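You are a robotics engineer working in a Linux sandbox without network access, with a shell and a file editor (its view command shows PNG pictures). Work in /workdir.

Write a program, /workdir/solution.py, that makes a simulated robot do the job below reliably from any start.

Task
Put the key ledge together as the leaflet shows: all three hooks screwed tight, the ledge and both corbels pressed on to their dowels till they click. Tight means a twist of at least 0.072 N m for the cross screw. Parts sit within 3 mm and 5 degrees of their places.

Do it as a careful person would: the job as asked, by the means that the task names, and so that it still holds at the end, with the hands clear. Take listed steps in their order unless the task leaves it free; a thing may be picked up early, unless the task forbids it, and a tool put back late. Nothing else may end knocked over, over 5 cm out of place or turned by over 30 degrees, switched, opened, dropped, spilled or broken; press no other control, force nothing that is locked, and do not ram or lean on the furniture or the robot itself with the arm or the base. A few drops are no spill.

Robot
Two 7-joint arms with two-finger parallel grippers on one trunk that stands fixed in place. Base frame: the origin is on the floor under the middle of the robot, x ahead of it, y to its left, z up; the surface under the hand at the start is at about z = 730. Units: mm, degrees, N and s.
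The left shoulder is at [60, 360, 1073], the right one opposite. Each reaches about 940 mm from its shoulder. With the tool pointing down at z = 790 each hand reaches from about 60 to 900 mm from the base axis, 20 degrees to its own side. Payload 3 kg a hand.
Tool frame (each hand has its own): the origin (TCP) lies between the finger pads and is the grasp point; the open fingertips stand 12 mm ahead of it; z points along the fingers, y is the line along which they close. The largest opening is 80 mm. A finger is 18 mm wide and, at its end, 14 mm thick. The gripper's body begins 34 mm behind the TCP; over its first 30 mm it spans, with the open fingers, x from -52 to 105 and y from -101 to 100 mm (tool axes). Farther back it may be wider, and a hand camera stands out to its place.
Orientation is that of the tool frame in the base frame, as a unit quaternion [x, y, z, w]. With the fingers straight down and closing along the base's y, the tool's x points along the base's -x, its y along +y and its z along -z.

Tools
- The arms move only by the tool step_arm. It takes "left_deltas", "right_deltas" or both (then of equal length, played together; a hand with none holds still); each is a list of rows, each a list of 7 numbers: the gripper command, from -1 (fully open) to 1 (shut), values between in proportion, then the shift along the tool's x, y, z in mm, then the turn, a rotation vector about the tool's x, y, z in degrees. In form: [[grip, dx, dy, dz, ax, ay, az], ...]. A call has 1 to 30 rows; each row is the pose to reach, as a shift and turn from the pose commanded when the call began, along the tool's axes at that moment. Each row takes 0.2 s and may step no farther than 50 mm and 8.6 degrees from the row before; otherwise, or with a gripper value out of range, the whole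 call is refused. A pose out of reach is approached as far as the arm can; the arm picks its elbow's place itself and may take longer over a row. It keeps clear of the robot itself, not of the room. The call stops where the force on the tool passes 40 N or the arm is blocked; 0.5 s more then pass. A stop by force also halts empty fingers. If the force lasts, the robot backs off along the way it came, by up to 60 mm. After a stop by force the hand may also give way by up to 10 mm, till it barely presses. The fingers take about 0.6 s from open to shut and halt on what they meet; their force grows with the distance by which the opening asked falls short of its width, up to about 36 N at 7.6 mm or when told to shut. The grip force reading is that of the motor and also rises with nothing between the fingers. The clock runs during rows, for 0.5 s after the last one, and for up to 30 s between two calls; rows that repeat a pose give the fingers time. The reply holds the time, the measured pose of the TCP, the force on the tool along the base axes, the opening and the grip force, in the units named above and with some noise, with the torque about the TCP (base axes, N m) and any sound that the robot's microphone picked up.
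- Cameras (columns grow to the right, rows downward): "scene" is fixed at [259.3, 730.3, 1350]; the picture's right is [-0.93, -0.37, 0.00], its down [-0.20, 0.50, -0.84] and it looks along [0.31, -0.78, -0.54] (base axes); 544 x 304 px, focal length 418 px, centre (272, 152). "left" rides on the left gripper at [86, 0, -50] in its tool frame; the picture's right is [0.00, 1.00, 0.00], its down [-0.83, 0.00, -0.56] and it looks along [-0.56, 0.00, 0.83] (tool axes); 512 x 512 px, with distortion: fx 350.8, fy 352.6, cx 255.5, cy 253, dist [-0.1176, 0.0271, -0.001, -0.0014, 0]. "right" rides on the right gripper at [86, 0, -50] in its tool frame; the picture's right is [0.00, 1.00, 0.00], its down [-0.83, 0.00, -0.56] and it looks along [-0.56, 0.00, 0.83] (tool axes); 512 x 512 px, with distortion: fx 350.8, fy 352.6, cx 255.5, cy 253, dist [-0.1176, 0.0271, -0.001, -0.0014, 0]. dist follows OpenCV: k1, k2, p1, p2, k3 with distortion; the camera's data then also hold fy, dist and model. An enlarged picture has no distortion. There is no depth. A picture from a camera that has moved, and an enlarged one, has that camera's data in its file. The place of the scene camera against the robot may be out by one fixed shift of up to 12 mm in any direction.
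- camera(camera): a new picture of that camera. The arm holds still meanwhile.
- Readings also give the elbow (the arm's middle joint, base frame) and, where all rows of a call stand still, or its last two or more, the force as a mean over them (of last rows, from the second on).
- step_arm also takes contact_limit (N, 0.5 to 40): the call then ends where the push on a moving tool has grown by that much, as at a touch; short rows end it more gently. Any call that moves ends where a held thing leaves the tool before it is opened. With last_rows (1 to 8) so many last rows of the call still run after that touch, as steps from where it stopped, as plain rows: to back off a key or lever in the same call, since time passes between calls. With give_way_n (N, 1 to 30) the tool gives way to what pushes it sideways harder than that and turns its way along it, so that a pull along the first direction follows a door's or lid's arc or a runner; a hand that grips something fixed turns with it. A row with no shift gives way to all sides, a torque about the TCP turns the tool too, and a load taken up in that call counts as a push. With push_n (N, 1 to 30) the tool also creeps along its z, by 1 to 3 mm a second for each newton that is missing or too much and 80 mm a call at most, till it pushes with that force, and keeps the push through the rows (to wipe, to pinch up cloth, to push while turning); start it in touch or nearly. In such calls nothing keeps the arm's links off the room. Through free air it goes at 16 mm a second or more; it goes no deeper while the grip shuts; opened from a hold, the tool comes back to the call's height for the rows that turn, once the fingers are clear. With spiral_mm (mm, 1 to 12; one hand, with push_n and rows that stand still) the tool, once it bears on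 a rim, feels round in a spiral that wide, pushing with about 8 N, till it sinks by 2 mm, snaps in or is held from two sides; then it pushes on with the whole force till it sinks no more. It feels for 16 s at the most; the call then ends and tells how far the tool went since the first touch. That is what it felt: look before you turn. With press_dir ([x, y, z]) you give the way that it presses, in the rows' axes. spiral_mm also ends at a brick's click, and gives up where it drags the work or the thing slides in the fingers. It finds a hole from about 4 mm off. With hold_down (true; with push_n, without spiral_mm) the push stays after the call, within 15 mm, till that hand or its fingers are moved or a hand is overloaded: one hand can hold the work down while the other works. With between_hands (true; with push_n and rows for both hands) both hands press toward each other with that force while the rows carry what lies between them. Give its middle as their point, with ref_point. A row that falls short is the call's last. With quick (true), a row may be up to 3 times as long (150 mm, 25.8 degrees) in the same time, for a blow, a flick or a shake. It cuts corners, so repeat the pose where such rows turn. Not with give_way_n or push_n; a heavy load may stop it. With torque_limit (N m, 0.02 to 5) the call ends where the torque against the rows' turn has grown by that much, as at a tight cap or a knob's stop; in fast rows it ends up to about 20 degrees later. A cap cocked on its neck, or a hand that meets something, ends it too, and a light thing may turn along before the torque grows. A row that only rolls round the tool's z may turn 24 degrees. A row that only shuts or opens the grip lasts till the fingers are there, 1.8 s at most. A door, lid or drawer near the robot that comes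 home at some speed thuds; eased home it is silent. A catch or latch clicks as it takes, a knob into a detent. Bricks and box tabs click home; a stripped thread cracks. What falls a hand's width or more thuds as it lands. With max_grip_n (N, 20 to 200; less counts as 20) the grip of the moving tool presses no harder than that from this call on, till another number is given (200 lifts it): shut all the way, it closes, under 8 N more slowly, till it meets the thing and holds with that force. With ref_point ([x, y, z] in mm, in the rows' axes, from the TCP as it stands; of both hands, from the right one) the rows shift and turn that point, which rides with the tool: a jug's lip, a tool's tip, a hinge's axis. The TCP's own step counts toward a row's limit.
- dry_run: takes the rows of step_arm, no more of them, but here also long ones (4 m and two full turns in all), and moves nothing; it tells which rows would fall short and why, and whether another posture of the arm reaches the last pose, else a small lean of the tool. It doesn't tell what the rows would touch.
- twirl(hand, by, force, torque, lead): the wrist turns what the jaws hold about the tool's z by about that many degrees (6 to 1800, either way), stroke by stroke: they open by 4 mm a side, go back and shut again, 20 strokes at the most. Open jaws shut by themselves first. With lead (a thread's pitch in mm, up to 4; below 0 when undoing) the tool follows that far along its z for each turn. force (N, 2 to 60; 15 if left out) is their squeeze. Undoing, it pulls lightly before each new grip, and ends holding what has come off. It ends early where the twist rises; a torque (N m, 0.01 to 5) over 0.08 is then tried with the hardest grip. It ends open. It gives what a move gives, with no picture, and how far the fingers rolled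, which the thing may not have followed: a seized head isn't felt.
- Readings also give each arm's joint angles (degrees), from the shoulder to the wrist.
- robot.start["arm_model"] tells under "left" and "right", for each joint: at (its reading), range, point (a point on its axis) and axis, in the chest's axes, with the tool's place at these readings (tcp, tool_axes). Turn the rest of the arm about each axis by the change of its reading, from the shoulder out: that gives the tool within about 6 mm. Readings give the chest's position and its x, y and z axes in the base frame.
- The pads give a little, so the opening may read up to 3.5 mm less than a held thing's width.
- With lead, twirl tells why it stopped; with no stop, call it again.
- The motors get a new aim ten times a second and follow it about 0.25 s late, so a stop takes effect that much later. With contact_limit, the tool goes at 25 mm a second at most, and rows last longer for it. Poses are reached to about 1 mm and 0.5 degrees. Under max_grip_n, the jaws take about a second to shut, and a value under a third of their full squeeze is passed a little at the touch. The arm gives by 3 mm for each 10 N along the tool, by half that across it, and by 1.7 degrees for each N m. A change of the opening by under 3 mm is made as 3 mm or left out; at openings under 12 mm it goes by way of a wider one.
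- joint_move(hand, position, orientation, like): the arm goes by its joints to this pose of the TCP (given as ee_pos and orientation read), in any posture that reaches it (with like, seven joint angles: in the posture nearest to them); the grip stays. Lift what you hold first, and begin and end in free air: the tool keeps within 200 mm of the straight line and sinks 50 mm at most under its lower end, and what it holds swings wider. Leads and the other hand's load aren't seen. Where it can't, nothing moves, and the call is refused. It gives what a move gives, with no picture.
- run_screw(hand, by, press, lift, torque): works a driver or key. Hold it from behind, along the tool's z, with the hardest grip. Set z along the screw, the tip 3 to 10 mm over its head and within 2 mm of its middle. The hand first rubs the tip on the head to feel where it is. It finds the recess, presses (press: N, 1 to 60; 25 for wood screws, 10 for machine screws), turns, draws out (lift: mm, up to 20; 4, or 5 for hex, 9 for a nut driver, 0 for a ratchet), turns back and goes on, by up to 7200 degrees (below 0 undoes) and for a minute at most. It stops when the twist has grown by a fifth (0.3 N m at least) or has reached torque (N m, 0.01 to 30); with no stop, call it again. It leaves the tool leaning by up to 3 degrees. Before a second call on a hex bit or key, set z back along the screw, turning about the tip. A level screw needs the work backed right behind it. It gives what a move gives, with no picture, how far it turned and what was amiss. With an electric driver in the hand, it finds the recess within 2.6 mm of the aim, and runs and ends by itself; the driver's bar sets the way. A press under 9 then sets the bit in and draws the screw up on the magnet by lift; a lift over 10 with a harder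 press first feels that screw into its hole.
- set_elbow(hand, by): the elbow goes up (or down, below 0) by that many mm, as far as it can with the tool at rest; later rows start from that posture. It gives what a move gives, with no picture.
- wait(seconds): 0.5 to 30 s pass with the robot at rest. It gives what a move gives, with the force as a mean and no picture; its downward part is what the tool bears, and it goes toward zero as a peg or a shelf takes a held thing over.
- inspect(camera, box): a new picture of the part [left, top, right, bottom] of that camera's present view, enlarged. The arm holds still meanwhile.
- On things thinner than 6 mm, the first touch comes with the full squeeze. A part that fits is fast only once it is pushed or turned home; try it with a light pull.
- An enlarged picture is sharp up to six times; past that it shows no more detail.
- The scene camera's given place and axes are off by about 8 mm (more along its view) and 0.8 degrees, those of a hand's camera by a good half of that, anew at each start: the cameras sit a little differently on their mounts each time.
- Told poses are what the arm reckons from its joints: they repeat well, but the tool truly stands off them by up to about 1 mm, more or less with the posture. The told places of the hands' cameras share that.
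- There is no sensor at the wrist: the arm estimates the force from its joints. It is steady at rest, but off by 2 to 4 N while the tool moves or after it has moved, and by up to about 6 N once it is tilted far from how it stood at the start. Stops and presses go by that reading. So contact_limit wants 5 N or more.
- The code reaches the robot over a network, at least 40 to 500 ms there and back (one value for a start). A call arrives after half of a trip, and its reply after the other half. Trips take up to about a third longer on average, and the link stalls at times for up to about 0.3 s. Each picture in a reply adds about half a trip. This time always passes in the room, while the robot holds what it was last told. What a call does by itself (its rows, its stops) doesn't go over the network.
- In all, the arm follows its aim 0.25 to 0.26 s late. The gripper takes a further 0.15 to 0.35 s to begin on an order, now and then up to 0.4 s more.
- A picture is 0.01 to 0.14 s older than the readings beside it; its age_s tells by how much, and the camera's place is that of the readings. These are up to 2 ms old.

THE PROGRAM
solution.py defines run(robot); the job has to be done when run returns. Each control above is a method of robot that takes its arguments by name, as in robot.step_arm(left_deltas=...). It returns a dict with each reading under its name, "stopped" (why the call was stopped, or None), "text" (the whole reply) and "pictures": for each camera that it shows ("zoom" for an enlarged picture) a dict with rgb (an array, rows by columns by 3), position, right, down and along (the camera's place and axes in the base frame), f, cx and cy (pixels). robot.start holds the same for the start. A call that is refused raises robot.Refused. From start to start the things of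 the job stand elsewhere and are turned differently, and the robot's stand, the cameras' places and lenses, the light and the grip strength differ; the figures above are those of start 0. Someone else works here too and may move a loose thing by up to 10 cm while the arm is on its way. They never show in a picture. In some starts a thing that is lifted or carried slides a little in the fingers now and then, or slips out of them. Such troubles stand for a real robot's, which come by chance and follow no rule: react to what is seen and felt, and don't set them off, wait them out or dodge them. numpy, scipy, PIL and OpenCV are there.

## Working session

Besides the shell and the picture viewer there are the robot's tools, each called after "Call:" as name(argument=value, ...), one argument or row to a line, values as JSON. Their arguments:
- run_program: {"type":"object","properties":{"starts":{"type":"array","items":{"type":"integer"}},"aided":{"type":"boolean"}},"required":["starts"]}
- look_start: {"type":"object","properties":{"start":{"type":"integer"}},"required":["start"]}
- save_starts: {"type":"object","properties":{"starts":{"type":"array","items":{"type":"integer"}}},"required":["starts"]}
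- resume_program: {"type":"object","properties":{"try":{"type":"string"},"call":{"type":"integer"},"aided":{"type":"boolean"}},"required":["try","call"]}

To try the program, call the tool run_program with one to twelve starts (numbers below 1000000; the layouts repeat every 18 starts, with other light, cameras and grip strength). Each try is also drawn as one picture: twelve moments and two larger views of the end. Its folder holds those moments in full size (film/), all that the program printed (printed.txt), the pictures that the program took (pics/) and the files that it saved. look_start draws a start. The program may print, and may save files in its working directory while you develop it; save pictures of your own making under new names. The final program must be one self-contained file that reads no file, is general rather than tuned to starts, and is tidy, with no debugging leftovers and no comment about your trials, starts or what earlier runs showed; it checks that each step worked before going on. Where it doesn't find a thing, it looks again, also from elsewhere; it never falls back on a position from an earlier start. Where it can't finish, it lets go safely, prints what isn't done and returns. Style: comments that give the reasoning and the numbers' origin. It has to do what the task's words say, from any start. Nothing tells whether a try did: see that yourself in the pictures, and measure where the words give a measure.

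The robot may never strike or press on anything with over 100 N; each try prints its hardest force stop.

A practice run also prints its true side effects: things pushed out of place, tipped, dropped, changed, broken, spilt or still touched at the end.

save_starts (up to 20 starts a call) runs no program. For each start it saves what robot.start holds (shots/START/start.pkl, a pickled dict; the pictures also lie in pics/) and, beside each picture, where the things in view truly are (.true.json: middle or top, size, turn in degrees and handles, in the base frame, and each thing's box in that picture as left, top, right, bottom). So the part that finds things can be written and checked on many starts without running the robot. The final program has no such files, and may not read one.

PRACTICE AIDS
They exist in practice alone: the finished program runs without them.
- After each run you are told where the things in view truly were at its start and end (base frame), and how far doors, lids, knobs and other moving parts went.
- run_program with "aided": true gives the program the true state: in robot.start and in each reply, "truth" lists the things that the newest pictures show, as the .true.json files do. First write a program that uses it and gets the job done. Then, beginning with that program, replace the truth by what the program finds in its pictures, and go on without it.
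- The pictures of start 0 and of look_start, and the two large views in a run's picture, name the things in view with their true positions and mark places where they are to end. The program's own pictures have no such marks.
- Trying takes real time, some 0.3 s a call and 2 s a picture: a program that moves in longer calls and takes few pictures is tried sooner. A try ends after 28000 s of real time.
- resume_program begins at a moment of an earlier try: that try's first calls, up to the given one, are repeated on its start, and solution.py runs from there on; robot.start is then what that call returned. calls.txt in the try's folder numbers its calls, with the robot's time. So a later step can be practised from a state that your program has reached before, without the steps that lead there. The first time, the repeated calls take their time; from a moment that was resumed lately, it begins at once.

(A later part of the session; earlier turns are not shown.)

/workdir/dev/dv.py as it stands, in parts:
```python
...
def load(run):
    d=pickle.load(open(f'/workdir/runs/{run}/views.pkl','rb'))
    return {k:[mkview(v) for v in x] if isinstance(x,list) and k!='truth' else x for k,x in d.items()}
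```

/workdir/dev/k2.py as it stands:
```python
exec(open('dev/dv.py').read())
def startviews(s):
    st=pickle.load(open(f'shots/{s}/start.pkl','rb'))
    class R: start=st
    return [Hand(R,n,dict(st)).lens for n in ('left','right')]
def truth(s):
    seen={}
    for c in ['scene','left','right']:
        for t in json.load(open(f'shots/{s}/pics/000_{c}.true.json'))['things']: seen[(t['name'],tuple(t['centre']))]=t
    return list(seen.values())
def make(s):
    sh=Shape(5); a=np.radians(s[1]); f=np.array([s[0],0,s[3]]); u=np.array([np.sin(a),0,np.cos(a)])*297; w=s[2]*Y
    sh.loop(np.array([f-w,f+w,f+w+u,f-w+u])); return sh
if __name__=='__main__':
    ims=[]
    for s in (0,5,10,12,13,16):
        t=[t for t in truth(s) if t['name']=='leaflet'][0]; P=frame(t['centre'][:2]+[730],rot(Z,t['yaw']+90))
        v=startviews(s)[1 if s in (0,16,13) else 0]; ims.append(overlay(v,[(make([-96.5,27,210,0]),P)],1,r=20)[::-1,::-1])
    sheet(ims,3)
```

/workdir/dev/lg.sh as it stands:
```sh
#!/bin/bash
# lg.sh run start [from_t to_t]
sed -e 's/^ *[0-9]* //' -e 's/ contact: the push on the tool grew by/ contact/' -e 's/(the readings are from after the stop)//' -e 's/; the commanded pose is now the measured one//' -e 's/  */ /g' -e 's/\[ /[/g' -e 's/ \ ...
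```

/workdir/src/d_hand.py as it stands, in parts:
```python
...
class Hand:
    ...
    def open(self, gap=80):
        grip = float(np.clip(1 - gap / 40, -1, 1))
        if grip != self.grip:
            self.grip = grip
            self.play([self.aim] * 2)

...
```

```bash
cd /workdir; dev/lg.sh 023 2 240 | cut -c1-200 | tail -18; echo; dev/lg.sh 023 6 150 | cut -c1-200 | grep -v -e dry_run -e classify | tail -52
```

```text
t242 gripped left 15.90 16 [-0.09 0.66 0.48] lean 10.00 [-2.1 -0.4 -0.2] 
t246 board [-0.35 -0.65 -0.66] 0.10 0.92 716.00 
t246 load ledge [-0.01 -0.1 -0.05] [-0.02 0.25 -0.] 0.99 15.90 #10
t249 board [0.07 0.04 0.11] 0.12 0.94 1364.00 
t249 load ledge [-0.01 -0. -0.07] [-0. -0.04 -0.01] 0.91 15.90 #11
 [165 step_arm t=261.0] stopped in row 14 (left hand): the force on the tool changed by as much as was asked
t262 lowered [0.51 0.3 15.57] [0.41 0.2 2.17] [-2.5 -0.4 -2.4] 
 [167 step_arm t=266.0] heard: snap | stopped in row 16 (left hand): the force on the tool changed by as much as was asked
t266 pressed [0.28 0.07 0.68] [-4.5 2.4 -1.1] 
t270 board [0.27 -0.81 0.01] 0.01 0.96 644.00 
t270 sight ledge [-0.06 -0.01 1.45] [0.29 -0.03 -0.08] 0.91 #12
t270 pressed misfit [-0.06 -0.01 1.45] [0.29 -0.03 -0.08] 
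 TRUE ledge(697, 16, 791)y-90t0 corbel(658, -156, 784)y-90t0 corbel(659, 188, 784)y-90t0 board(645, 16, 753)y-90t0 board(640, 17, 741)y-90t0
end; robot time 275.5 cpu 20

 TRUE hook(481, -53, 758)y98t0 hook(769, 145, 758)y129t0 hook(481, -200, 758)y108t0 screw(510, -307, 749)y-97t0 corbel(618, 155, 765)y-104t0 corbel(705, 236, 740)y-64t90 screw(523, -117, 749)y70t0
t155 leg 14.94 5.44 3.50 1.00 
t170 sight corbel [0.16 1.05 -0.76] [-0.2 -0.1 0.08] 1.00 #1
t177 gripped left 59.70 60 [0.93 0.43 0.3] lean 60.00 [1. -1. -3.1] 
t187 load corbel [-0.78 -0.06 0.11] [-0.2 0.29 0.13] 1.00 59.70 #2
 [106 step_arm t=193.9] stopped in row 15 (left hand): the force on the tool changed by as much as was asked
t194 put corbel [1.59 -0.71 -1.78] [0. 0.1 -2.] 
t197 leg 0.00 0.00 0.00 0.00 
t204 sight corbel [0.18 0.04 1.12] [-0.13 0.15 0.2] 1.00 #3
t212 gripped left 19.60 20 [0.41 -0.08 0.48] lean 0.00 [-0.4 1.9 -1.] 
t216 board [0.44 0.11 0.52] 0.17 0.83 692.00 
t216 load corbel [-0.12 -0.01 -0.03] [-0.01 0.05 0.11] 0.99 19.60 #4
t219 board [0.11 -0.01 0.03] 0.23 0.82 1132.00 
t219 load corbel [0.05 -0.01 0.01] [0.04 0.19 0.02] 0.96 19.60 #5
 [131 step_arm t=231.6] stopped in row 14 (left hand): the force on the tool changed by as much as was asked
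t233 lowered [0.36 0.19 15.8] [0.66 -0.11 1.4] [0.9 1.8 -1.3] 
 [133 step_arm t=236.6] heard: snap | stopped in row 17 (left hand): the force on the tool changed by as much as was asked
t237 pressed [0.95 0.11 0.1] [-0.3 1.8 0.1] 
t241 board [0.25 0.2 -0.53] 0.18 0.97 604.00 
t241 sight corbel [-0.08 0.04 0.42] [-0.09 -0.05 0.25] 0.95 #6
t241 pressed misfit [-0.08 0.04 0.42] [-0.09 -0.05 0.25] 
 TRUE ledge(765, -133, 772)y-90t0 corbel(618, 155, 765)y-104t0 corbel(657, 39, 784)y-90t0 board(645, -133, 753)y-90t0 board(640, -133, 741)y-90t0
t241 leg 0.01 0.01 0.00 0.00 
t253 sight corbel [0.3 -0.74 -1.9] [0.14 0.32 0.1] 0.99 #7
t261 gripped right 19.60 20 [0.32 0.14 0.52] lean 0.00 [0. 1. 1.8] 
t268 board [-0.61 -0.15 -1.04] 0.12 0.94 744.00 
t268 load corbel [-0.43 -0.11 0.08] [-0.14 0.08 -0.01] 0.93 19.60 #8
t270 board [0.08 0.01 -0.06] 0.12 0.95 1240.00 
t270 load corbel [-0.04 -0.01 0.07] [-0.06 0.1 -0.04] 0.99 19.60 #9
 [161 step_arm t=280.2] stopped in row 14 (right hand): the force on the tool changed by as much as was asked
t281 lowered [-0.07 -0.26 15.24] [-0.07 0.14 1.44] [0.8 1.8 0.8] 
 [163 step_arm t=284.8] heard: snap | stopped in row 14 (right hand): the force on the tool changed by as much as was asked
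t285 pressed [-0.11 -0.24 0.45] [-0.5 1.9 2.] 
t289 board [-0.18 0.11 -0.04] 0.11 0.99 656.00 
t289 sight corbel [-0.06 0.03 0.28] [0.09 -0.05 0.07] 0.92 #10
t289 pressed misfit [-0.06 0.03 0.28] [0.09 -0.05 0.07] 
 TRUE ledge(765, -133, 772)y-90t0 corbel(658, -305, 784)y-90t0 corbel(657, 39, 784)y-90t0 board(645, -133, 753)y-90t0 board(640, -133, 741)y-90t0
t289 leg 0.05 0.05 0.00 0.00 
t298 sight ledge [-0.25 -0.16 0.2] [-0.21 -0.04 0.12] 1.00 #11
t309 gripped right 15.80 16 [-0.68 0.34 0.58] lean 0.00 [1.2 0.2 1.2] 
t313 board [-0.49 0.42 0.16] 0.10 0.92 896.00 
t313 load ledge [0.07 0.11 1.71] [0.02 1.83 -0.22] 0.77 15.80 #12
t316 board [0.02 -0.12 0.21] 0.11 0.91 1580.00 
t316 load ledge [0.02 0.07 0.28] [0.01 0.27 -0.05] 0.79 15.80 #13
t328 lowered [-0.24 -0.07 15.38] [-0.44 -0.57 -0.32] [1.8 0.9 0.5] 
 [194 step_arm t=331.4] heard: snap | stopped in row 14 (right hand): the force on the tool changed by as much as was asked
t331 pressed [-0.2 -0.79 -1.82] [0.9 0.9 0.] 
t336 board [0.05 0.17 -0.13] 0.04 0.90 784.00 
t336 sight ledge [-0.1 -1.12 0.87] [-0.17 -0.1 -0.05] 0.75 #14
t336 pressed misfit [-0.1 -1.12 0.87] [-0.17 -0.1 -0.05] 
 TRUE ledge(697, -133, 791)y-90t0 corbel(658, -305, 784)y-90t0 corbel(657, 39, 784)y-90t0 board(645, -133, 753)y-90t0 board(640, -133, 741)y-90t0
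end; robot time 340.5 cpu 26
```

```bash
cd /workdir; ls runs/023_start8/ runs/023_start8/film | head -50; ls start0 start0/pics; ls shots | head -30
```

```text
runs/023_start8/:
calls.txt
d001_sight.jpg
d002_load.jpg
d003_load.jpg
d004_sight.jpg
film
film.png
log.txt
pics
printed.txt
solution.py
tape.pkl

runs/023_start8/film:
00_0s.png
01_24s.png
02_40s.png
03_63s.png
04_88s.png
05_105s.png
06_136s.png
07_158s.png
08_191s.png
09_228s.png
10_262s.png
11_307s.png
start0:
pics

start0/pics:
000_left.json
000_left.png
000_right.json
000_right.png
000_scene.json
000_scene.png
0
1
10
11
12
13
14
15
16
17
2
3
4
5
6
7
8
9
```

```bash
cd /workdir; ls shots/8 shots/8/pics; cat dev/p1.py; cat dev/l2.py; python3 dev/l2.py 2>&1 | cut -c1-250 | head -40
```

```text
shots/8:
pics
start.pkl

shots/8/pics:
000_left.json
000_left.png
000_left.true.json
000_right.json
000_right.png
000_right.true.json
000_scene.json
000_scene.png
000_scene.true.json
# offline plan test from the truth
exec(open('dev/k2.py').read().split("def make")[0])
import time
last=[None]
def DEBUG(*a): last[0]=a
def tpose(t,kind):
    R=rot(Z,t['yaw']+90)
    if t['tilt']>80: R=resting(kind.rests[1],t['yaw']+90)
    return frame(np.array(t['centre'])-R@kind.shape.middle,R)
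def seats(kind):
    if kind is HOOKS: return [frame((x,y,16)) for x,y in POCKETS]
    if kind is SCREWS: return [frame((x+13,y,20-13)) for x,y in POCKETS]
    if kind is CORBELS: return [frame((x,y,19)) for x,y in CORBEL_SEATS]
    return [frame((52,0,19))]
t0=time.process_time()
for k in (HOOKS,SCREWS,CORBELS,LEDGES,DRIVERS): print(k.name,len(grasps_of(k).tools),round(time.process_time()-t0,1))
for s in map(int,sys.argv[1:]):
    st=pickle.load(open(f'shots/{s}/start.pkl','rb'))
    class Rb: start=st
    hands=[Hand(Rb,n,dict(st)) for n in ('left','right')]
    T=truth(s)
    if os.path.exists(f'runs/022_start{s}/views.pkl'): T=pickle.load(open(f'runs/022_start{s}/views.pkl','rb'))['truth']
    get=lambda n:[t for t in T if t['name'].split()[-1]==n]
    B=frame([t for t in T if t['name']=='back board'][0]['centre'][:2]+[738]); b=Bench(B,B)
    l=get('leaflet'); b.leaflet=frame(l[0]['centre'][:2]+[730],rot(Z,l[0]['yaw']+90))@frame((-96.5,0,0)) if l else B@frame((180,0,-8))
    for k in (HOOKS,SCREWS,CORBELS): b.parts+=[Part(k,tpose(t,k)) for t in get(k.name)]
    b.parts+=[Part(LEDGES,B@frame((120,0,0))),Part(DRIVERS,B@frame((-4,-290,12),resting(DRIVERS.rests[0],0)))]
    out=f'{s} {B[:2,3]}'; t0=time.process_time()
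    for k in (HOOKS,SCREWS,CORBELS,LEDGES):
        for p,seat in zip(sorted([p for p in b.parts if p.kind is k],key=lambda p:-p.pose[1,3]),seats(k)):
            out+=f'\n  {k.name[0]}'
            for n in range(4):
                r=b.relief(p); tw=twins(k,p.pose)
                if k is LEDGES: tw+=[p.pose@frame((-8,0,0),rot(Y,-a))@frame((8,0,0)) for a in (5,10)]
                start=Station(k,tw,hands,r); goal=Station(k,twins(k,B@seat),hands,r,lambda t:(np.degrees(np.arccos(np.clip(-t[...,2,2],-1,1)))/25)**2)
                leg=next(legs(k,start,goal,hands,lambda:list(relays(k,b.free_spots(p),hands,r))),None)
                if not leg: out+=f' NONE {start.costs.min(axis=1)} {goal.costs.min(axis=1)}'; break
                a,c=leg.source@leg.grasp,leg.target@leg.grasp
                out+=f' {leg.hand.name[0]} {np.array(last[0][1:]).round(1)} lean {angle(a[:3,2],-Z):.0f}/{angle(c[:3,2],-Z):.0f} yaw {attitude(a)[1]:.0f}/{attitude(c)[1]:.0f} at{leg.grasp[:3,3].round()}'
                p.pose=leg.target
                if leg.last: break
                out+=f' via {(leg.target[:3,3]-B[:3,3]).round()}'
            p.seat=seat
    print(out,round(time.process_time()-t0,1))
exec(open('dev/k2.py').read().split("def make")[0])
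for s in range(18):
    T=truth(s); b=[t for t in T if t['name']=='back board'][0]['centre']
    print(s,b[:2],' '.join(f"{t['name'].split()[-1][:3]}({t['centre'][0]-b[0]:.0f},{t['centre'][1]-b[1]:.0f},{t['centre'][2]-738:.0f})y{t['yaw']:.0f}"+(f"t{t['tilt']:.0f}" if t['tilt'] else '') for t in T if t['name'].split()[-1] in('hook','screw','corbel','leaflet')))
0 [645.0, -33.0] hoo(-167,129,19)y-98t20 hoo(-141,254,20)y64 hoo(-146,81,20)y105 scr(-51,287,11)y-179 scr(-91,-29,11)y174 cor(56,265,27)y-90 cor(98,326,27)y-65 scr(-151,-128,11)y-174 lea(282,-81,125)y-92
1 [695.0, 67.0] hoo(-85,313,20)y-38 hoo(-146,162,20)y-75 hoo(-162,-58,20)y111 scr(-97,18,11)y-13 scr(-168,231,3)y-136 cor(85,323,27)y-23 cor(-14,326,27)y36 scr(-146,-168,11)y-8 lea(270,-20,125)y-89
2 [645.0, 17.0] hoo(-96,300,20)y172 hoo(47,345,20)y-158t21 hoo(-170,46,18)y-41t18 scr(-150,190,11)y96 scr(-117,58,11)y-141 cor(56,265,27)y-90 cor(-28,351,25)y-139t14 scr(-151,-193,11)y9
3 [695.0, 67.0] hoo(-120,185,20)y-86 hoo(-177,-12,17)y80t12 hoo(-166,129,20)y-82t22 scr(-140,54,11)y-105 scr(-94,24,11)y81 cor(-44,327,27)y-76 cor(-125,305,27)y18 scr(-169,42,3)y18
4 [645.0, 17.0] hoo(-87,329,20)y32 hoo(-120,125,20)y-93 hoo(-106,4,20)y-107 scr(-148,-62,11)y-51 scr(-120,-75,11)y-90 cor(6,319,27)y68 cor(-149,220,27)y-67 scr(-153,-165,11)y-127
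5 [645.0, -83.0] hoo(12,365,12)y-53 hoo(-120,125,20)y-93 hoo(-167,29,20)y60 scr(-94,310,11)y128 scr(-113,31,11)y36 cor(105,345,27)y-8t16 cor(20,316,27)y86 scr(-155,-92,11)y-53 lea(279,15,125)y-91
6 [645.0, -133.0] hoo(-164,80,20)y98 hoo(124,278,20)y129 hoo(-164,-67,20)y108 scr(-135,-174,11)y-97 cor(-27,288,27)y-104 cor(60,369,2)y-64t90 scr(-122,16,11)y70
7 [645.0, -133.0] hoo(-130,242,20)y163 hoo(-86,308,20)y-124 hoo(39,371,12)y47 scr(-125,10,11)y89 scr(-155,-12,11)y60 cor(140,275,27)y79 cor(110,337,27)y128 scr(-169,-152,3)y-123
8 [645.0, -33.0] hoo(-138,127,20)y54 hoo(-91,-44,20)y171 hoo(-157,57,20)y146 scr(-147,8,11)y-54 scr(-95,31,11)y36 cor(191,246,2)y142t90 cor(49,317,27)y108 scr(-168,-141,3)y116
9 [745.0, -83.0] hoo(-41,311,20)y-70 hoo(-142,50,20)y-88 hoo(-139,299,20)y131 scr(-127,92,11)y-37 scr(-131,-187,11)y113 cor(105,301,27)y177 cor(-15,368,19)y128 scr(-102,12,11)y-40
10 [645.0, -133.0] hoo(-145,178,20)y-30 hoo(-120,125,20)y-93 hoo(-143,251,20)y70 scr(-163,128,3)y18 cor(-93,320,27)y36 cor(131,264,27)y-36 scr(-167,96,3)y-50 lea(281,57,125)y-87
11 [695.0, -83.0] hoo(-142,244,20)y107 hoo(-144,-179,20)y-168 hoo(-167,-104,20)y92 scr(-152,14,11)y-17 scr(-158,-48,11)y-75 cor(11,356,24)y-43t12 cor(-58,331,27)y-165 scr(-133,153,11)y61
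12 [645.0, -133.0] hoo(-148,151,20)y86 hoo(-132,239,20)y-165 hoo(125,295,20)y5 scr(-164,111,3)y128 scr(-120,60,11)y-73 cor(26,324,27)y-62 cor(-63,307,27)y-32 scr(-121,29,11)y137 lea(274,20,125)y-87
13 [645.0, -33.0] hoo(-129,249,20)y-99 hoo(-120,125,20)y-93 hoo(-120,65,20)y-88 cor(62,376,2)y-15t90 cor(-39,339,27)y169 lea(278,-18,125)y-93
14 [695.0, 17.0] hoo(-164,27,20)y-79t22 hoo(-92,299,20)y-50 hoo(-204,176,0)y-15t93 scr(-94,25,11)y-73 scr(-135,168,11)y75 cor(5,329,27)y113 cor(83,334,27)y-48 scr(-170,-190,3)y-100
15 [695.0, 17.0] hoo(98,348,19)y-145t18 hoo(-176,-135,17)y119t12 hoo(-165,5,20)y104 scr(-127,86,11)y-49 scr(-95,31,11)y-111 cor(-171,258,25)y127t13 cor(-71,325,27)y77 scr(-142,148,11)y43
16 [645.0, -83.0] hoo(-171,-37,18)y143t17 hoo(103,372,12)y-73 hoo(-155,-201,20)y124 scr(-165,-97,3)y-178 scr(-145,-162,11)y-170 cor(56,305,27)y-74 cor(-118,319,27)y-47 scr(-121,26,11)y-138 lea(290,-85,125)y-90
17 [695.0, 17.0] hoo(-201,106,0)y176t93 hoo(-101,52,20)y87 hoo(125,258,20)y-23 scr(-159,-182,11)y-1 scr(-157,-81,11)y-11 cor(-9,311,27)y-89 cor(-156,266,27)y142 scr(-83,-18,11)y-43
```

View /workdir/runs/023_start8/film/09_228s.png

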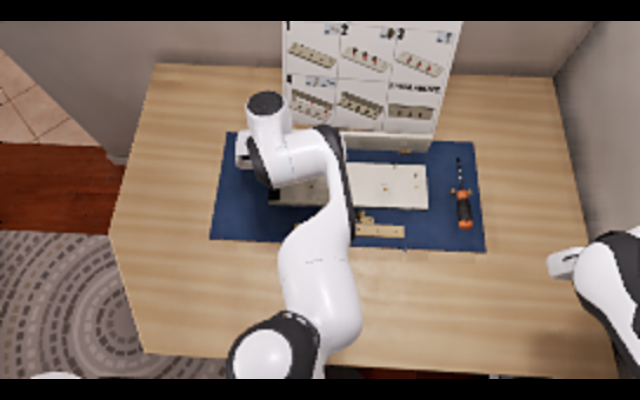

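```bash
cd /workdir; dev/lg.sh 023 3 150 | grep -v -e dry_run -e classify -e ' review' -e 'force on the tool changed' | cut -c1-170 | head -150
```

```text
t158 gripped left 13.50 14 [-0.13 -0.14 -0.27] lean 0.00 [-0.8 -0.9 0.8] 
t163 board [0.45 -0.14 -0.1] 0.06 0.86 1056.00 
t163 load hook [-1.07 -0. 0.22] [0.02 -0.24 -0.1] 1.00 13.30 #2
t165 board [-0.02 0.03 -0.1] 0.11 0.84 1672.00 
t165 load hook [-0.05 -0.01 -0.16] [-0.02 1.05 0.02] 0.99 13.30 #3
t175 lowered [0.16 -0.1 5.62] [-0.24 -0.7 2.82] [0.6 -1.3 0.1] 
t179 board [0.04 0.08 0.09] 0.18 0.86 944.00 
t179 sight hook [-1.14 0.47 1.42] [0.06 1.49 0.5] 0.98 #4
t179 hook misfit [-1.14 0.48 1.42] [0.06 1.49 0.5] 
t187 board [0.32 -0.27 0.02] 0.22 0.89 936.00 
t187 sight hook [-0.65 0.53 1.62] [0.02 2.07 -0.02] 0.98 #5
t187 hook misfit [-0.65 0.53 1.62] [0.03 2.07 -0.02] 
t202 board [-0.31 -0.39 -0.06] 0.19 0.87 940.00 
t202 sight hook [-0.09 -0.1 -0.32] [0.02 1.68 -0.52] 0.89 #6
t202 hook misfit [-0.09 -0.1 -0.32] [0.03 1.68 -0.52] 
t210 board [-0.25 0.02 0.06] 0.20 0.82 960.00 
t210 sight hook [0.61 0.07 -0.71] [0.09 1.16 -0.45] 0.97 #7
t210 hook misfit [0.61 0.07 -0.71] [0.09 1.16 -0.45] 
 TRUE hook(671, 161, 774)y-91t0 hook(518, 55, 755)y80t12 hook(529, 196, 758)y-82t22 board(695, 66, 753)y-90t0 board(690, 67, 741)y-90t0
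t210 leg 0.69 0.51 0.00 0.17 
t214 leg 0.69 0.51 0.00 0.17 
t221 sight hook [1.58 -0.12 -0.26] [0.17 0.1 -0.02] 1.00 #8
t228 gripped right 13.30 14 [0.42 -0.01 -0.47] lean 20.99 [0.1 -1.7 0.7] 
t233 board [0.61 -0.18 0.2] 0.03 0.82 956.00 
t233 load hook [0.68 0.01 -1.59] [0.1 -1.17 -0.06] 1.00 13.30 #9
t236 board [-0.08 -0.11 -0.08] 0.05 0.86 1172.00 
t236 load hook [0.25 -0.03 -0.14] [0.03 1.44 -0.05] 0.98 13.30 #10
t242 lowered [-0.22 0.17 6.] [0.18 0.17 0.6] [-1.4 -0.4 0.5] 
t245 board [0.31 -0.1 -0.06] 0.09 0.83 784.00 
t245 sight hook [0.36 0.31 -1.25] [-0.21 1.95 -0.07] 1.00 #11
t245 hook misfit [0.36 0.31 -1.25] [-0.21 1.95 -0.07] 
t256 board [-0.35 0.27 0.21] 0.04 0.84 744.00 
t256 sight hook [0.49 -0.42 -1.34] [-0.01 1.89 -0.39] 1.00 #12
t256 hook misfit [0.49 -0.42 -1.34] [-0.01 1.89 -0.39] 
t266 board [-0.25 -0.18 -0.05] -0.00 0.85 780.00 
t266 sight hook [0.42 0.13 -1.31] [-0.2 1.59 -0.4] 1.00 #13
t266 hook misfit [0.42 0.13 -1.31] [-0.19 1.59 -0.41] 
t278 board [-0.55 -0.03 -0.16] -0.09 0.83 796.00 
t278 sight hook [0.76 0.17 -1.26] [-0.18 1.55 -0.41] 0.98 #14
t278 hook misfit [0.76 0.17 -1.26] [-0.18 1.55 -0.41] 
t292 board [-0.25 0.06 0.21] -0.02 0.72 796.00 
t292 sight hook [0.69 -0.1 -1.4] [-0.1 1.87 -0.56] 0.99 #15
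t292 hook misfit [0.69 -0.1 -1.4] [-0.1 1.87 -0.56] 
t305 TROUBLE the hook doesn't go into its pocket 
t316 put hook [0.04 0.37 1.06] [0.9 0. -1.2] 
t336 board [-2.25 0.35 -0.03] -0.09 0.86 5028.00 
t349 found hook [529.15 196.41 759.36] [0.33 -0.01 0.95] 
t349 leg 0.42 0.42 0.00 0.00 
t355 sight hook [2.05 -0.22 -2.15] [0.16 -0.83 -1.31] 0.95 #16
t362 gripped left 13.50 14 [-0.17 -0.11 0.66] lean 13.63 [-2.1 -0.6 1.2] 
t371 board [-0.55 0.87 -0.05] -0.07 0.97 744.00 
t371 load hook [0.92 -0.24 -1.52] [-0.37 1.39 -0.06] 0.94 13.50 #17
t373 board [0.04 0.01 -0.07] -0.07 0.96 852.00 
t373 load hook [0.26 0.05 -0.26] [-0.15 0.25 -0.11] 0.97 13.50 #18
t378 lowered [0.05 -0.3 5.73] [0.35 -0.5 2.53] [-0.7 -2. 0.3] 
t382 board [0.04 0.11 0.18] -0.07 0.97 528.00 
t382 sight hook [-0.16 -0.25 -0.28] [0.12 0.09 1.69] 0.97 #19
t382 hook misfit [-0.16 -0.25 -0.28] [0.12 0.1 1.69] 
 TRUE hook(669, 161, 774)y-91t0 hook(669, -28, 774)y-89t0 hook(529, 197, 758)y-83t21 board(693, 67, 753)y-90t0 board(690, 67, 741)y-90t0
t382 leg 0.68 0.50 0.00 0.18 
t395 sight hook [3. 0.19 0.01] [1.01 -5.44 0.48] 0.97 #20
t403 gripped right 13.50 14 [-0.2 0.22 0.16] lean 24.57 [-1.1 -0.4 1.3] 
t408 board [1. -1.16 0.15] -0.13 0.65 832.00 
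t408 load hook [0. -0.12 -1.35] [-0.7 2.29 0.11] 0.95 13.30 #21
t411 board [0.37 -0.17 -0.28] -0.25 0.85 1072.00 
t411 load hook [0.16 -0. -0.17] [-0.21 1.04 0.1] 0.95 13.30 #22
t421 lowered [-0.09 0.32 6.32] [0.31 0.32 3.62] [0.2 -0.7 2.2] 
t424 board [0.12 0.22 0.17] -0.29 0.85 684.00 
t424 sight hook [-1.5 -0.05 0.48] [1.96 0.38 -0.69] 0.63 #23
t424 hook misfit [-1.5 -0.06 0.48] [1.96 0.39 -0.69] 
t435 board [0.05 -0.47 -0.12] -0.24 0.90 660.00 
t435 sight hook [0.73 -0.31 -0.87] [-0.32 0.46 -0.96] 1.00 #24
t435 hook misfit [0.74 -0.3 -0.87] [-0.33 0.46 -0.96] 
 TRUE hook(669, 162, 774)y-91t0 hook(669, -28, 774)y-89t0 hook(668, 67, 774)y-90t0 board(693, 67, 753)y-90t0 board(690, 67, 741)y-90t0
t435 leg 0.97 0.01 0.80 0.16 
t441 leg 1.37 0.03 0.80 0.54 
t441 leg 2.00 0.11 0.80 1.09 
t441 leg 2.51 0.01 2.50 0.00 
t441 leg 2.60 0.03 2.50 0.07 
t441 leg 2.64 0.05 2.50 0.09 
t441 leg 3.12 0.11 2.50 0.52 
t441 leg 3.16 0.14 2.50 0.52 
t441 leg 3.46 0.05 0.80 2.61 
t441 leg 3.83 0.11 2.50 1.22 
t441 leg 3.88 0.24 2.50 1.14 
t447 sight screw [-0.19 -0.18 0.26] [-0.51 0.24 0.] 1.00 #25
t456 gripped left 7.70 9 [0.01 0.32 0.74] lean 15.00 [2.6 -2.1 -2.1] 
t467 board [-0.91 0.36 0.33] -0.15 0.99 848.00 
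t467 load screw [0.99 0.24 -0.11] [0.98 -0.51 0.23] 0.99 7.70 #26
t469 board [0.02 -0.15 0.22] -0.15 0.94 1552.00 
t469 load screw [-0.36 0.01 0.28] [0.01 0.16 0.] 1.00 7.70 #27
t469 hole [-0.42 -0.42 0.36] 1.00 #28
t485 lowered [-0.47 -0.19 16.73] [-0.77 0.11 0.33] [1. -1. -0.6] 
t488 board [-1.23 -0.27 -0.11] 0.13 0.99 792.00 
t488 sight screw [0.54 0.2 1.38] [0.08 0.23 -0.] 1.00 #29
 TRUE screw(681, 162, 756)y31t0 screw(601, 91, 749)y81t0 screw(526, 109, 741)y18t0 board(692, 67, 753)y-90t0 board(690, 67, 741)y-90t0
t488 leg 0.83 0.00 0.80 0.03 
t496 leg 0.83 0.00 0.80 0.03 
t502 sight screw [0.2 -0.78 -0.44] [-0.44 -0.09 0.01] 1.00 #30
t509 gripped left 7.70 9 [0.33 -0.07 0.83] lean 0.00 [0.6 0.4 -0.5] 
t516 board [0.02 0.66 0.3] 0.14 1.00 668.00 
t516 load screw [0.35 0.16 0.14] [0.75 -0.66 0.01] 0.99 7.70 #31
t519 board [-0.08 -0.13 -0.11] 0.14 0.96 1096.00 
t519 load screw [-0.22 0.05 0.18] [0.13 -0.07 0.] 0.97 7.70 #32
t519 hole [-0.02 -0.26 0.29] 0.84 #33
t534 lowered [-0.06 0.16 16.16] [-0.66 0.16 -0.04] [-1.5 0.3 1.3] 
t538 board [-0.56 0.24 0.04] 0.11 0.97 600.00 
t538 sight screw [0.58 0.02 0.76] [0.3 0.25 0.] 1.00 #34
 TRUE screw(680, 162, 756)y31t0 screw(601, 91, 749)y81t0 screw(680, 67, 756)y-103t0 board(691, 67, 753)y-90t0 board(690, 67, 741)y-90t0
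t538 leg 0.86 0.04 0.80 0.02 
t543 sight screw [-0.4 -0.55 0.27] [-0.31 0.13 0.01] 0.99 #35
t550 gripped left 7.70 9 [0.33 0.07 -0.15] lean 0.00 [0.6 -1. -0.4] 
t555 board [-0.5 0.02 -0.05] 0.12 0.96 860.00 
t555 load screw [0.35 0.05 0.53] [-0.2 -0.71 -0.] 0.99 7.70 #36
t558 board [-0.06 -0. 0.04] 0.11 0.95 1468.00 
t558 load screw [0.22 0. -0.16] [-0.05 -0.07 -0.] 1.00 7.70 #37
t558 hole [-0.64 -0.13 0.22] 0.87 #38
t568 lowered [-0.18 0.25 16.54] [-0.08 -0.05 -0.06] [0.2 -0.1 -0.5] 
t572 board [-0.69 -0.03 -0.05] -0.10 0.89 760.00 
t572 sight screw [0.42 -0.15 0.73] [0.16 0.44 0.] 1.00 #39
 TRUE screw(679, -28, 756)y52t0 screw(679, 67, 756)y-103t0 board(690, 67, 753)y-90t0 board(690, 67, 741)y-90t0
end; robot time 578.7 cpu 30
```

```bash
cd /workdir; dev/lg.sh 023 10 140 | grep -v -e dry_run -e classify -e ' review' -e 'force on the tool changed' -e ' board ' -e ' leg ' | cut -c1-150 | head -130
```

```text
t149 sight hook [1.12 -0.06 -0.64] [-0.15 -0.01 -0.22] 0.93 #1
t157 gripped left 13.70 14 [-0.32 0.17 0.71] lean 10.00 [1. -0.6 0.5] 
t165 load hook [-0.56 -0.16 -0.28] [-0.11 0.14 -0.17] 0.99 13.70 #2
t167 load hook [0.08 0. -0.11] [-0.07 -0. -0.08] 0.97 13.70 #3
t173 lowered [-0.14 -0.04 6.45] [-0.04 0.06 -0.75] [0.2 -0.6 0.6] 
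t176 sight hook [-0.04 0.4 -0.68] [0.39 0.46 0.68] 0.97 #4
t176 hook misfit [-0.04 0.41 -0.67] [0.39 0.46 0.69] 
 TRUE hook(500, 45, 758)y-30t0 hook(525, -8, 758)y-93t0 hook(622, -38, 774)y-90t0 board(645, -133, 753)y-90t0 board(640, -133, 741)y-90t0
t189 sight hook [-0.28 0.84 0.67] [0.68 -1.37 -0.34] 0.98 #5
t197 gripped right 13.70 14 [-0.44 -0.13 0.18] lean 0.00 [0.1 0.4 0.3] 
t202 load hook [-1.98 0.04 0.69] [0.09 3.17 -0.04] 1.00 13.70 #6
t204 load hook [-0.49 0.06 0.23] [0.24 1. 0.04] 0.97 13.70 #7
t211 lowered [0.01 0.23 6.08] [0.41 0.03 2.78] [0.7 0.3 -0.1] 
t214 sight hook [4.58 0.25 0.87] [-0.33 -9.69 -0.28] 0.97 #8
t214 hook misfit [4.58 0.25 0.87] [-0.34 -9.69 -0.27] 
t230 sight hook [-2.21 1.08 3.07] [-0.25 -2.02 -0.69] 0.92 #9
t230 hook misfit [-2.21 1.09 3.07] [-0.26 -2.02 -0.69] 
t243 sight hook [-1.88 -0.45 3.39] [2.05 -5.73 -1.29] 0.77 #10
t243 hook misfit [-1.88 -0.44 3.39] [2.04 -5.73 -1.28] 
t252 sight hook [-4.01 -0.15 0.39] [-0.07 6.9 -0.86] 0.80 #11
t252 hook misfit [-4.01 -0.15 0.39] [-0.07 6.9 -0.87] 
t267 sight hook [-0.91 -0.32 -1.08] [-0.01 1.89 -1.16] 0.91 #12
t267 hook misfit [-0.91 -0.32 -1.08] [-0.01 1.89 -1.16] 
t272 TROUBLE the hook doesn't go into its pocket 
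t283 put hook [0.75 0.7 -0.83] [-0.9 1.5 0.8] 
t305 sight hook [-0.44 0.23 0.22] [-0.11 0.28 -0.39] 0.98 #13
t312 gripped right 13.70 14 [-0.01 -0.15 0.49] lean 10.00 [-1.6 -0.9 -0.2] 
 [205 step_arm t=315.8] stopped in row 7 (right hand): the held thing left the tool
t316 TROUBLE the right hand has lost its load 
t330 found hook [532.74 -68.91 758.5] [-0. -0.01 1.] 
t342 sight hook [3.49 6.26 0.74] [0.91 -0.27 1.48] 0.94 #14
t351 sight hook [0.23 -0.32 -0.01] [-0.44 -0.12 -1.88] 0.99 #15
t359 gripped right 13.30 14 [0.14 -0.04 -0.92] lean 0.00 [-0.6 -0.5 0.2] 
t365 load hook [-0.29 -0.03 -0.44] [-0.03 1.87 0.01] 0.95 13.30 #16
t367 load hook [0.07 -0.01 -0.07] [0.01 -2.05 -0.02] 0.95 13.30 #17
t372 lowered [-0.13 0.29 6.28] [-0.33 0.29 3.58] [-0.7 -0.2 1.4] 
t375 sight hook [-0.65 -0.31 1.12] [0.1 2.84 0.31] 1.00 #18
t375 hook misfit [-0.65 -0.31 1.12] [0.1 2.84 0.31] 
t389 sight hook [-0.76 -0.72 1.44] [0.04 1.91 -0.2] 0.96 #19
t389 hook misfit [-0.76 -0.72 1.44] [0.04 1.91 -0.21] 
t404 sight hook [-2.4 -0.63 1.53] [0.06 0.67 -0.48] 1.00 #20
t404 hook misfit [-2.4 -0.63 1.52] [0.06 0.67 -0.48] 
t414 sight hook [-0.37 -0.06 1.82] [0.07 -0.56 -0.07] 1.00 #21
t414 hook misfit [-0.37 -0.06 1.82] [0.07 -0.56 -0.07] 
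t424 sight hook [-1.25 -0.6 1.98] [0.14 -0.93 -0.11] 0.97 #22
t424 hook misfit [-1.25 -0.6 1.98] [0.14 -0.93 -0.11] 
t436 TROUBLE the hook doesn't go into its pocket 
t447 put hook [-0.97 -0.53 0.99] [-1.5 -0.6 1.7] 
t469 sight hook [0.44 0.49 0.54] [0.49 0.12 0.49] 1.00 #23
t476 gripped right 13.70 14 [0.38 -0.15 -0.14] lean 0.00 [-0.6 0.5 -0.7] 
t481 load hook [-7.57 -0.12 -4.87] [0.06 -18.7 0.03] 0.45 13.70 #24
t484 load hook [1.11 -0.03 9.57] [0.17 -5.58 0.07] 0.47 13.70 #25
 [328 step_arm t=485.3] stops so far: 1, the hardest at 40 N | stopped in row 3 (right hand): the force on the tool passed its limit at 40 N 
t485 TROUBLE the right arm didn't get there (stopped in row 3 (right hand): the force on the tool passed its limit at 40 N ) 
 [329 step_arm t=487.3] stops so far: 1, the hardest at 40 N
 [330 step_arm t=490.7] stops so far: 1, the hardest at 40 N
t492 put hook [0.75 0.67 11.07] [-2.7 1.6 1.3] 
 [332 step_arm t=493.7] stops so far: 1, the hardest at 40 N
 [333 step_arm t=495.6] stops so far: 1, the hardest at 40 N
 [335 step_arm t=498.9] stops so far: 1, the hardest at 40 N
 [338 step_arm t=502.7] stops so far: 1, the hardest at 40 N
 [341 step_arm t=506.8] stops so far: 1, the hardest at 40 N
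t507 found hook [520.65 -68.38 759.07] [-0. -0. 1.] 
 [344 step_arm t=509.6] stops so far: 1, the hardest at 40 N
 [345 step_arm t=512.9] stops so far: 1, the hardest at 40 N
t513 sight hook [-0.91 -1.11 0.2] [0.97 -0.89 -0.21] 0.96 #26
 [347 step_arm t=515.1] stops so far: 1, the hardest at 40 N
 [348 step_arm t=516.5] stops so far: 1, the hardest at 40 N
 [349 step_arm t=517.7] stops so far: 1, the hardest at 40 N
 [350 step_arm t=518.9] stops so far: 1, the hardest at 40 N
 [351 step_arm t=521.0] stops so far: 1, the hardest at 40 N
 [352 step_arm t=523.0] stops so far: 1, the hardest at 40 N
t523 gripped right 13.30 14 [-0.14 0.1 -0.58] lean 0.00 [-2.7 0.8 0.4] 
 [353 step_arm t=524.5] stops so far: 1, the hardest at 40 N
 [354 step_arm t=528.4] stops so far: 1, the hardest at 40 N
t528 load hook [0.76 -0.01 -1.18] [-0.03 -0.66 0.01] 1.00 13.30 #27
 [357 step_arm t=530.7] stops so far: 1, the hardest at 40 N
t531 load hook [0.06 -0. -0.01] [0.01 1.55 0.03] 1.00 13.30 #28
 [360 step_arm t=532.2] stops so far: 1, the hardest at 40 N
 [361 step_arm t=533.3] stops so far: 1, the hardest at 40 N
 [363 wait t=537.5] stops so far: 1, the hardest at 40 N
t538 lowered [0.18 -0.16 6.35] [0.38 -0.06 0.65] [-1.3 0.3 0.] 
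 [364 step_arm t=538.9] stops so far: 1, the hardest at 40 N
 [365 step_arm t=540.7] stops so far: 1, the hardest at 40 N
t541 sight hook [0.47 -0.18 -0.77] [-0.06 0.67 -0.47] 1.00 #29
t541 hook misfit [0.47 -0.18 -0.77] [-0.05 0.67 -0.47] 
 TRUE hook(621, -133, 774)y-90t0 hook(521, -68, 758)y-90t0 hook(622, -38, 774)y-90t0 board(645, -133, 753)y-90t0 board(640, -133, 741)y-90t0
 [369 step_arm t=542.7] stops so far: 1, the hardest at 40 N
 [370 step_arm t=545.3] stops so far: 1, the hardest at 40 N
t545 sight hook [0.79 0.56 -0.03] [0.03 -0.79 0.49] 0.98 #30
 [372 step_arm t=547.0] stops so far: 1, the hardest at 40 N
 [373 step_arm t=548.3] stops so far: 1, the hardest at 40 N
 [374 step_arm t=550.5] stops so far: 1, the hardest at 40 N
 [375 step_arm t=552.5] stops so far: 1, the hardest at 40 N
t552 gripped right 13.70 14 [0.34 0.25 0.56] lean 0.00 [-1.9 -0.4 1.2] 
 [376 step_arm t=554.0] stops so far: 1, the hardest at 40 N
 [377 step_arm t=557.6] stops so far: 1, the hardest at 40 N
t558 load hook [-1.16 -0.01 -0.02] [0.08 1.66 0.08] 1.00 13.70 #31
 [380 step_arm t=560.1] stops so far: 1, the hardest at 40 N
t560 load hook [-0.18 0.02 0.03] [-0.01 1.23 -0.06] 0.99 13.70 #32
 [383 step_arm t=561.5] stops so far: 1, the hardest at 40 N
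 [384 step_arm t=562.7] stops so far: 1, the hardest at 40 N
 [385 step_arm t=563.8] stops so far: 1, the hardest at 40 N
 [386 step_arm t=565.0] stops so far: 1, the hardest at 40 N
 [387 step_arm t=566.2] stops so far: 1, the hardest at 40 N
 [388 step_arm t=567.3] stops so far: 1, the hardest at 40 N
 [389 step_arm t=568.5] stops so far: 1, the hardest at 40 N
 [391 wait t=571.7] stops so far: 1, the hardest at 40 N
t572 lowered [0.49 0.37 6.16] [-0.01 0.17 3.46] [-1.7 -0.3 0.6] 
 [392 step_arm t=573.1] stops so far: 1, the hardest at 40 N
 [393 step_arm t=574.8] stops so far: 1, the hardest at 40 N
t575 sight hook [0.23 -0.17 -0.52] [-0.42 -0.47 -0.25] 0.92 #33
t575 hook misfit [0.23 -0.17 -0.52] [-0.42 -0.47 -0.25] 
 TRUE hook(621, -133, 774)y-90t0 hook(621, -228, 776)y-90t4 hook(622, -38, 774)y-90t0 board(645, -133, 753)y-90t0 board(640, -133, 741)y-90t0
 [396 step_arm t=579.3] stops so far: 1, the hardest at 40 N
 [400 step_arm t=581.1] stops so far: 1, the hardest at 40 N
 [401 step_arm t=586.2] stops so far: 1, the hardest at 40 N
t586 sight screw [-0.11 0.24 -0.36] [-0.19 -0.17 -0.] 1.00 #34
 [403 step_arm t=588.3] stops so far: 1, the hardest at 40 N
 [404 step_arm t=589.7] stops so far: 1, the hardest at 40 N
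 [405 step_arm t=591.9] stops so far: 1, the hardest at 40 N
 [406 step_arm t=594.0] stops so far: 1, the hardest at 40 N
t594 gripped right 7.80 9 [0.63 -0.44 -0.05] lean 15.00 [-0.5 0. 0.1] 
 [407 step_arm t=595.6] stops so far: 1, the hardest at 40 N
 [408 step_arm t=599.8] stops so far: 1, the hardest at 40 N
t600 load screw [0.85 -0.11 0.6] [-0.26 -0.96 -0.05] 1.00 7.80 #35
 [411 step_arm t=602.2] stops so far: 1, the hardest at 40 N
t602 load screw [-0.02 0.07 -0.02] [0.15 0.17 0.03] 1.00 7.80 #36
t602 hole [-0.37 -0.19 0.2] 0.88 #37
 [415 step_arm t=603.8] stops so far: 1, the hardest at 40 N
```

```bash
cd /workdir; dev/lg.sh 023 14 140 | grep -v -e classify -e ' review' -e 'force on the tool changed' -e ' board '  | cut -c1-210 | tail -32 | head -26
```

```text
t377 load hook [-1.71 0.02 1.05] [-0.09 -0.69 -0.3] 0.94 39.80 #7
t384 put hook [-0.57 0.22 -5.6] [-1.4 0.6 1.8] 
t387 leg 15.01 3.52 2.30 4.00 
t400 sight hook [1.12 0.42 0.39] [0.1 -0.13 -0.23] 1.00 #8
t407 gripped right 13.70 14 [-0.19 -0.18 0.43] lean 31.15 [0. 0.8 2.1] 
t419 load hook [-0.58 -0.03 -0.09] [-0.07 0.15 0.1] 1.00 13.70 #9
t427 put hook [-0.84 0.3 -4.39] [-1.4 1.8 0.4] 
t430 leg 0.19 0.00 0.00 0.19 
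 [235 dry_run t=None] right hand would fall short: row 6, 7, 8, 9 (row 6: joint 5, 6 at its end (1 is at the shoulder); short by 2.0 mm and 40.0 degrees; another posture of the arm reaches the last pose)
t430 leg 0.19 0.00 0.00 0.19 
 [236 step_arm t=436.0] right hand out of reach, approached as far as the arm can: row 21 (row 21: joint 3, 5 at its end (1 is at the shoulder); short by 8.0 mm and 3.0 degrees)
t436 TROUBLE the right arm didn't get there (out of reach) 
 [237 step_arm t=437.4] right hand out of reach, approached as far as the arm can: row 4 (row 4: joint 1, 3, 5 at its end (1 is at the shoulder); short by 15.0 mm and 6.0 degrees)
t437 TROUBLE the right arm didn't get there (out of reach) 
 [238 step_arm t=438.6] right hand out of reach, approached as far as the arm can: row 3 (row 3: joint 1, 3, 5 at its end (1 is at the shoulder); short by 9.0 mm and 3.0 degrees)
t439 TROUBLE the right arm didn't get there (out of reach) 
 [239 step_arm t=439.8] right hand out of reach, approached as far as the arm can: row 3 (row 3: joint 1, 3, 5, 6 at its end (1 is at the shoulder); short by 8.0 mm and 3.0 degrees)
t440 TROUBLE the right arm didn't get there (out of reach) 
 [240 step_arm t=440.9] right hand out of reach, approached as far as the arm can: row 3 (row 3: joint 1, 5, 6 at its end (1 is at the shoulder); short by 9.0 mm and 3.0 degrees)
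t441 TROUBLE the right arm didn't get there (out of reach) 
Traceback (most recent call last):
File "solution.py", line 1945, in run
try: main(rec)
~~~~^^^^^
File "solution.py", line 1977, in main
for k in range(3): job.attempt(job.mount_hook); true('hook','board')
```

```bash
cd /workdir; cat > dev/tj.py <<'E'
import pickle,sys,numpy as np
np.set_printoptions(suppress=True,precision=0,linewidth=200)
st,tape=pickle.load(open(f'runs/{sys.argv[1]}/tape.pkl','rb'))
h=sys.argv[2]; a,b=int(sys.argv[3]),int(sys.argv[4]); last=None
print(st['arm_model'][h]['range'] if len(sys.argv)>5 else '')
for n,(name,kw,r) in enumerate(tape,1):
    if a<=n<=b and not isinstance(r,str) and h+'_joint angles' in r:
        j=np.array(r[h+'_joint angles'])
        if last is None or np.abs(j-last).max()>8:
            from scipy.spatial.transform import Rotation as Ro
            R=Ro.from_quat(r[h+'_orientation']).as_matrix()
            print(n,name,r['time'],np.array(r[h+'_ee_pos']),'z',(R[:,2]*100),'x',(R[:,0]*100),'J',j,'E',np.array(r[h+'_elbow'])); last=j
E
python3 dev/tj.py 023_start14 right 150 240 1; python3 - <<'E'
import pickle
st,tape=pickle.load(open('/workdir/runs/023_start6/tape.pkl','rb'))
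for n,k,r in tape:
    if not isinstance(r,str) and 'snap' in r['text']: print({k:v for k,v in r.items() if k not in('pictures','truth','text') and not k.startswith(('left_','right_','chest'))}); break
print(st['arm_model']['right'])
E
```

```text
[[-164.0, 164.0], [-99.0, 99.0], [-164.0, 164.0], [6.0, 174.0], [-164.0, 164.0], [-33.0, 179.0], [-209.0, 119.0]]
152 step_arm 274.9 [ 380. -413. 1000.] z [   0.    0. -100.] x [-100.    0.   -0.] J [-15. -36.   6. 164.   5.  52. -13.] E [ -53. -321. 1377.]
204 step_arm 361.7 [487. 189. 812.] z [ 18.  46. -87.] x [-20. -85. -49.] J [ 38.  42.  16. 111.  11.  -0. -40.] E [ 261. -175. 1252.]
208 step_arm 366.9 [492. 198. 748.] z [ 18.  47. -87.] x [-20. -84. -50.] J [ 38.  53.  16. 104.   9.  -4. -40.] E [ 282. -157. 1201.]
211 step_arm 376.7 [567. 126. 780.] z [ 75. -43. -50.] x [ 43. -26.  86.] J [ 87.  66. -41.  89. -34.  44. -57.] E [ 131.  -50. 1147.]
220 step_arm 400.1 [560.  98. 818.] z [ 26.  45. -86.] x [-43. -74. -52.] J [ 24.  41.  20. 116.  14.  -4. -37.] E [ 289. -225. 1262.]
224 step_arm 405.4 [567. 107. 756.] z [ 26.  45. -86.] x [-43. -74. -52.] J [ 26.  51.  18. 109.  12.  -7. -38.] E [ 313. -208. 1213.]
227 step_arm 417.6 [409.   4. 792.] z [ 75.  43. -50.] x [44. 25. 86.] J [  16.   29.   31.  144. -157.   54.  -20.] E [ 254. -262. 1317.]
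236 step_arm 436.0 [ 392. -284.  949.] z [ 28.  18. -94.] x [-68.  73.  -6.] J [-156.    8.  161.  146. -164.  -26. -142.] E [ 102. -372. 1397.]
238 step_arm 438.6 [ 391. -305.  956.] z [ 24.  17. -96.] x [-77.  64.  -7.] J [-159.    7.  159.  144. -165.  -30. -153.] E [ 104. -374. 1396.]
{'stopped': "stopped in row 17 (left hand): the force on the tool changed by as much as was asked; the commanded pose now lies on the row's line, as far along as the tool got", 'time': 236.6, "left joints allow a turn about the tool's z of": [260.0, -120.0], 'heard': 'snap', 'stopped in row 17 (left hand)': "the force on the tool changed by as much as was asked; the commanded pose now lies on the row's line, as far along as the tool got"}
{'at': [5.54, -24.7, 4.71, 149.57, 2.48, 55.19, 8.5], 'range': [[-164.0, 164.0], [-99.0, 99.0], [-164.0, 164.0], [6.0, 174.0], [-164.0, 164.0], [-33.0, 179.0], [-209.0, 119.0]], 'point': [[60.0, -360.0, 0.0], [60.0, -360.0, 0.0], [-71.4, -372.7, 287.1], [2.3, -358.8, 321.4], [359.9, -302.2, 169.2], [359.9, -302.2, 169.2], [446.7, -289.2, 62.0]], 'axis': [[0.0, 0.0, 1.0], [-0.0965, 0.9953, 0.0], [-0.4159, -0.0403, 0.9085], [-0.1705, 0.9848, -0.0343], [0.811, 0.1204, -0.5725], [-0.1461, 0.9893, 0.0012], [-0.0021, 0.0008, -1.0]], 'slides': [False, False, False, False, False, False, False], 'tcp': [446.5, -289.2, -38.0], 'tool_axes': [[-1.0, 0.0018, 0.0022], [0.0018, 1.0, 0.0008], [-0.0021, 0.0008, -1.0]]}
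```

```bash
cd /workdir; W=330 dev/lg.sh 023 1 200 | grep -v -e dry_run -e classify -e ' review' -e 'force on the tool changed' -e ' board ' -e ' leg ' -e aimed | tail -42
```

```text
t213 load screw [0.71 -0.41 -0.57] [-0.92 -0.02 0.03] 0.96 7.80 #9
t213 hole [-0.45 -0.04 0.08] 0.74 #10
t213 tip [1.36 0.7 13.] 
t231 lowered [0.25 -0.47 15.53] [-0.25 -0.27 0.03] [0.2 0.1 1.1] 
t234 sight screw [0.4 -0.05 -0.09] [0.05 -1.08 -0.] 1.00 #11
 TRUE hook(671, 162, 774)y-90t0 hook(549, 229, 758)y-76t0 hook(533, 9, 758)y111t0 screw(598, 85, 749)y-13t0 screw(684, 162, 756)y-17t0 screw(549, -101, 749)y-8t0 board(695, 67, 753)y-90t0 board(690, 67, 741)y-90t0
t251 sight screwdriver [-0.83 -0.45 0.09] [0. 0.25 -0.22] 0.83 #12
t258 gripped right 31.10 31 [0.48 -0.25 -0.31] lean 6.36 [0.6 0.7 1.3] 
t266 load screwdriver [0.08 -0.25 -1.02] [0.04 0.65 -0.13] 0.84 31.10 #13
t274 handover [-0.33 1.74 -1.67] 0.74 0.83 #14
t279 taker at [-0.31 0.38 -0.79] 
t281 taken 32.90 [0.3 -0.6 -1.5] [3.3 -0.7 0.1] 
t294 load screwdriver [-0.48 -0.28 0.26] [-0.08 0.12 -0.01] 0.83 32.90 #15
t297 hole [-0.11 -0.14 -0.76] 0.98 #16
t297 head [0.29 0.13 0.32] 1.00 tip [0.27 -0.04 172.35] #17
 [179 run_screw t=363.6] turned: 652.0
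t364 driven [-2.67 2.57 22.42] [0.16 0.79 -0.] 141.21 
t371 load screwdriver [0.28 -0.03 -0.13] [-0.19 0.46 0.] 0.82 32.90 #19
t374 hole [0.2 -0.71 -0.75] 0.97 #20
t374 head [0.16 0.03 -1.43] 0.98 tip [1.93 0.49 172.21] #21
 [194 run_screw t=432.8] turned: 522.0
t433 driven [-2.79 2.51 20.8] [0.56 1.01 -0.] 133.48 
t441 load screwdriver [0.7 0.13 0.04] [-0.06 0.65 0.] 0.81 32.60 #23
t443 hole [0.4 -0.29 -0.63] 0.99 #24
t443 head [0.12 0.17 -2.16] 1.00 tip [4.58 0.79 172.22] #25
 [203 run_screw t=493.1] turned: 522.0
t493 driven [-2.09 1.97 20.16] [0.93 1.6 -0.] 133.84 
t501 load screwdriver [0.06 0.06 0.1] [-0.08 0.5 0.] 0.84 32.20 #27
t504 hole [0.27 -0.46 -0.68] 0.97 #28
t504 head [0. 0.26 -3.03] 0.96 tip [6.16 1.08 172.27] #29
 [217 run_screw t=559.2] turned: 423.0 | stopped: the twist has grown
t559 driven [1.43 -1.34 14.26] [-1.75 -1.73 0.] -35.17 
 TRUE hook(669, 162, 774)y-90t0 hook(549, 229, 758)y-76t0 hook(533, 9, 758)y111t0 screw(598, 85, 749)y-13t0 screw(682, 162, 751)y-39t0 screw(549, -101, 749)y-8t0 board(694, 67, 753)y-89t0 board(690, 67, 741)y-90t0
t566 load screwdriver [0.89 0.12 -0.24] [0.13 0.02 0.] 0.83 31.80 #31
t575 handover [0.31 0.33 1.09] 0.34 0.62 #32
t579 taker at [-0.35 -1.53 0.13] 
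t582 taken 30.30 [-1.1 -0.9 1.8] [3. -1.6 -1.7] 
t597 load screwdriver [1.31 -0.09 -1.2] [-0. -0.76 -0.31] 0.80 30.30 #33
t604 put screwdriver [-0.31 0.21 0.91] [0.4 1.6 0.7] 
t607 sight screwdriver [-0.95 1.62 1.61] [-0.04 -0.61 -1.05] 0.67 #34
t607 driver back 0.67 
end; robot time 614.4 cpu 22
```

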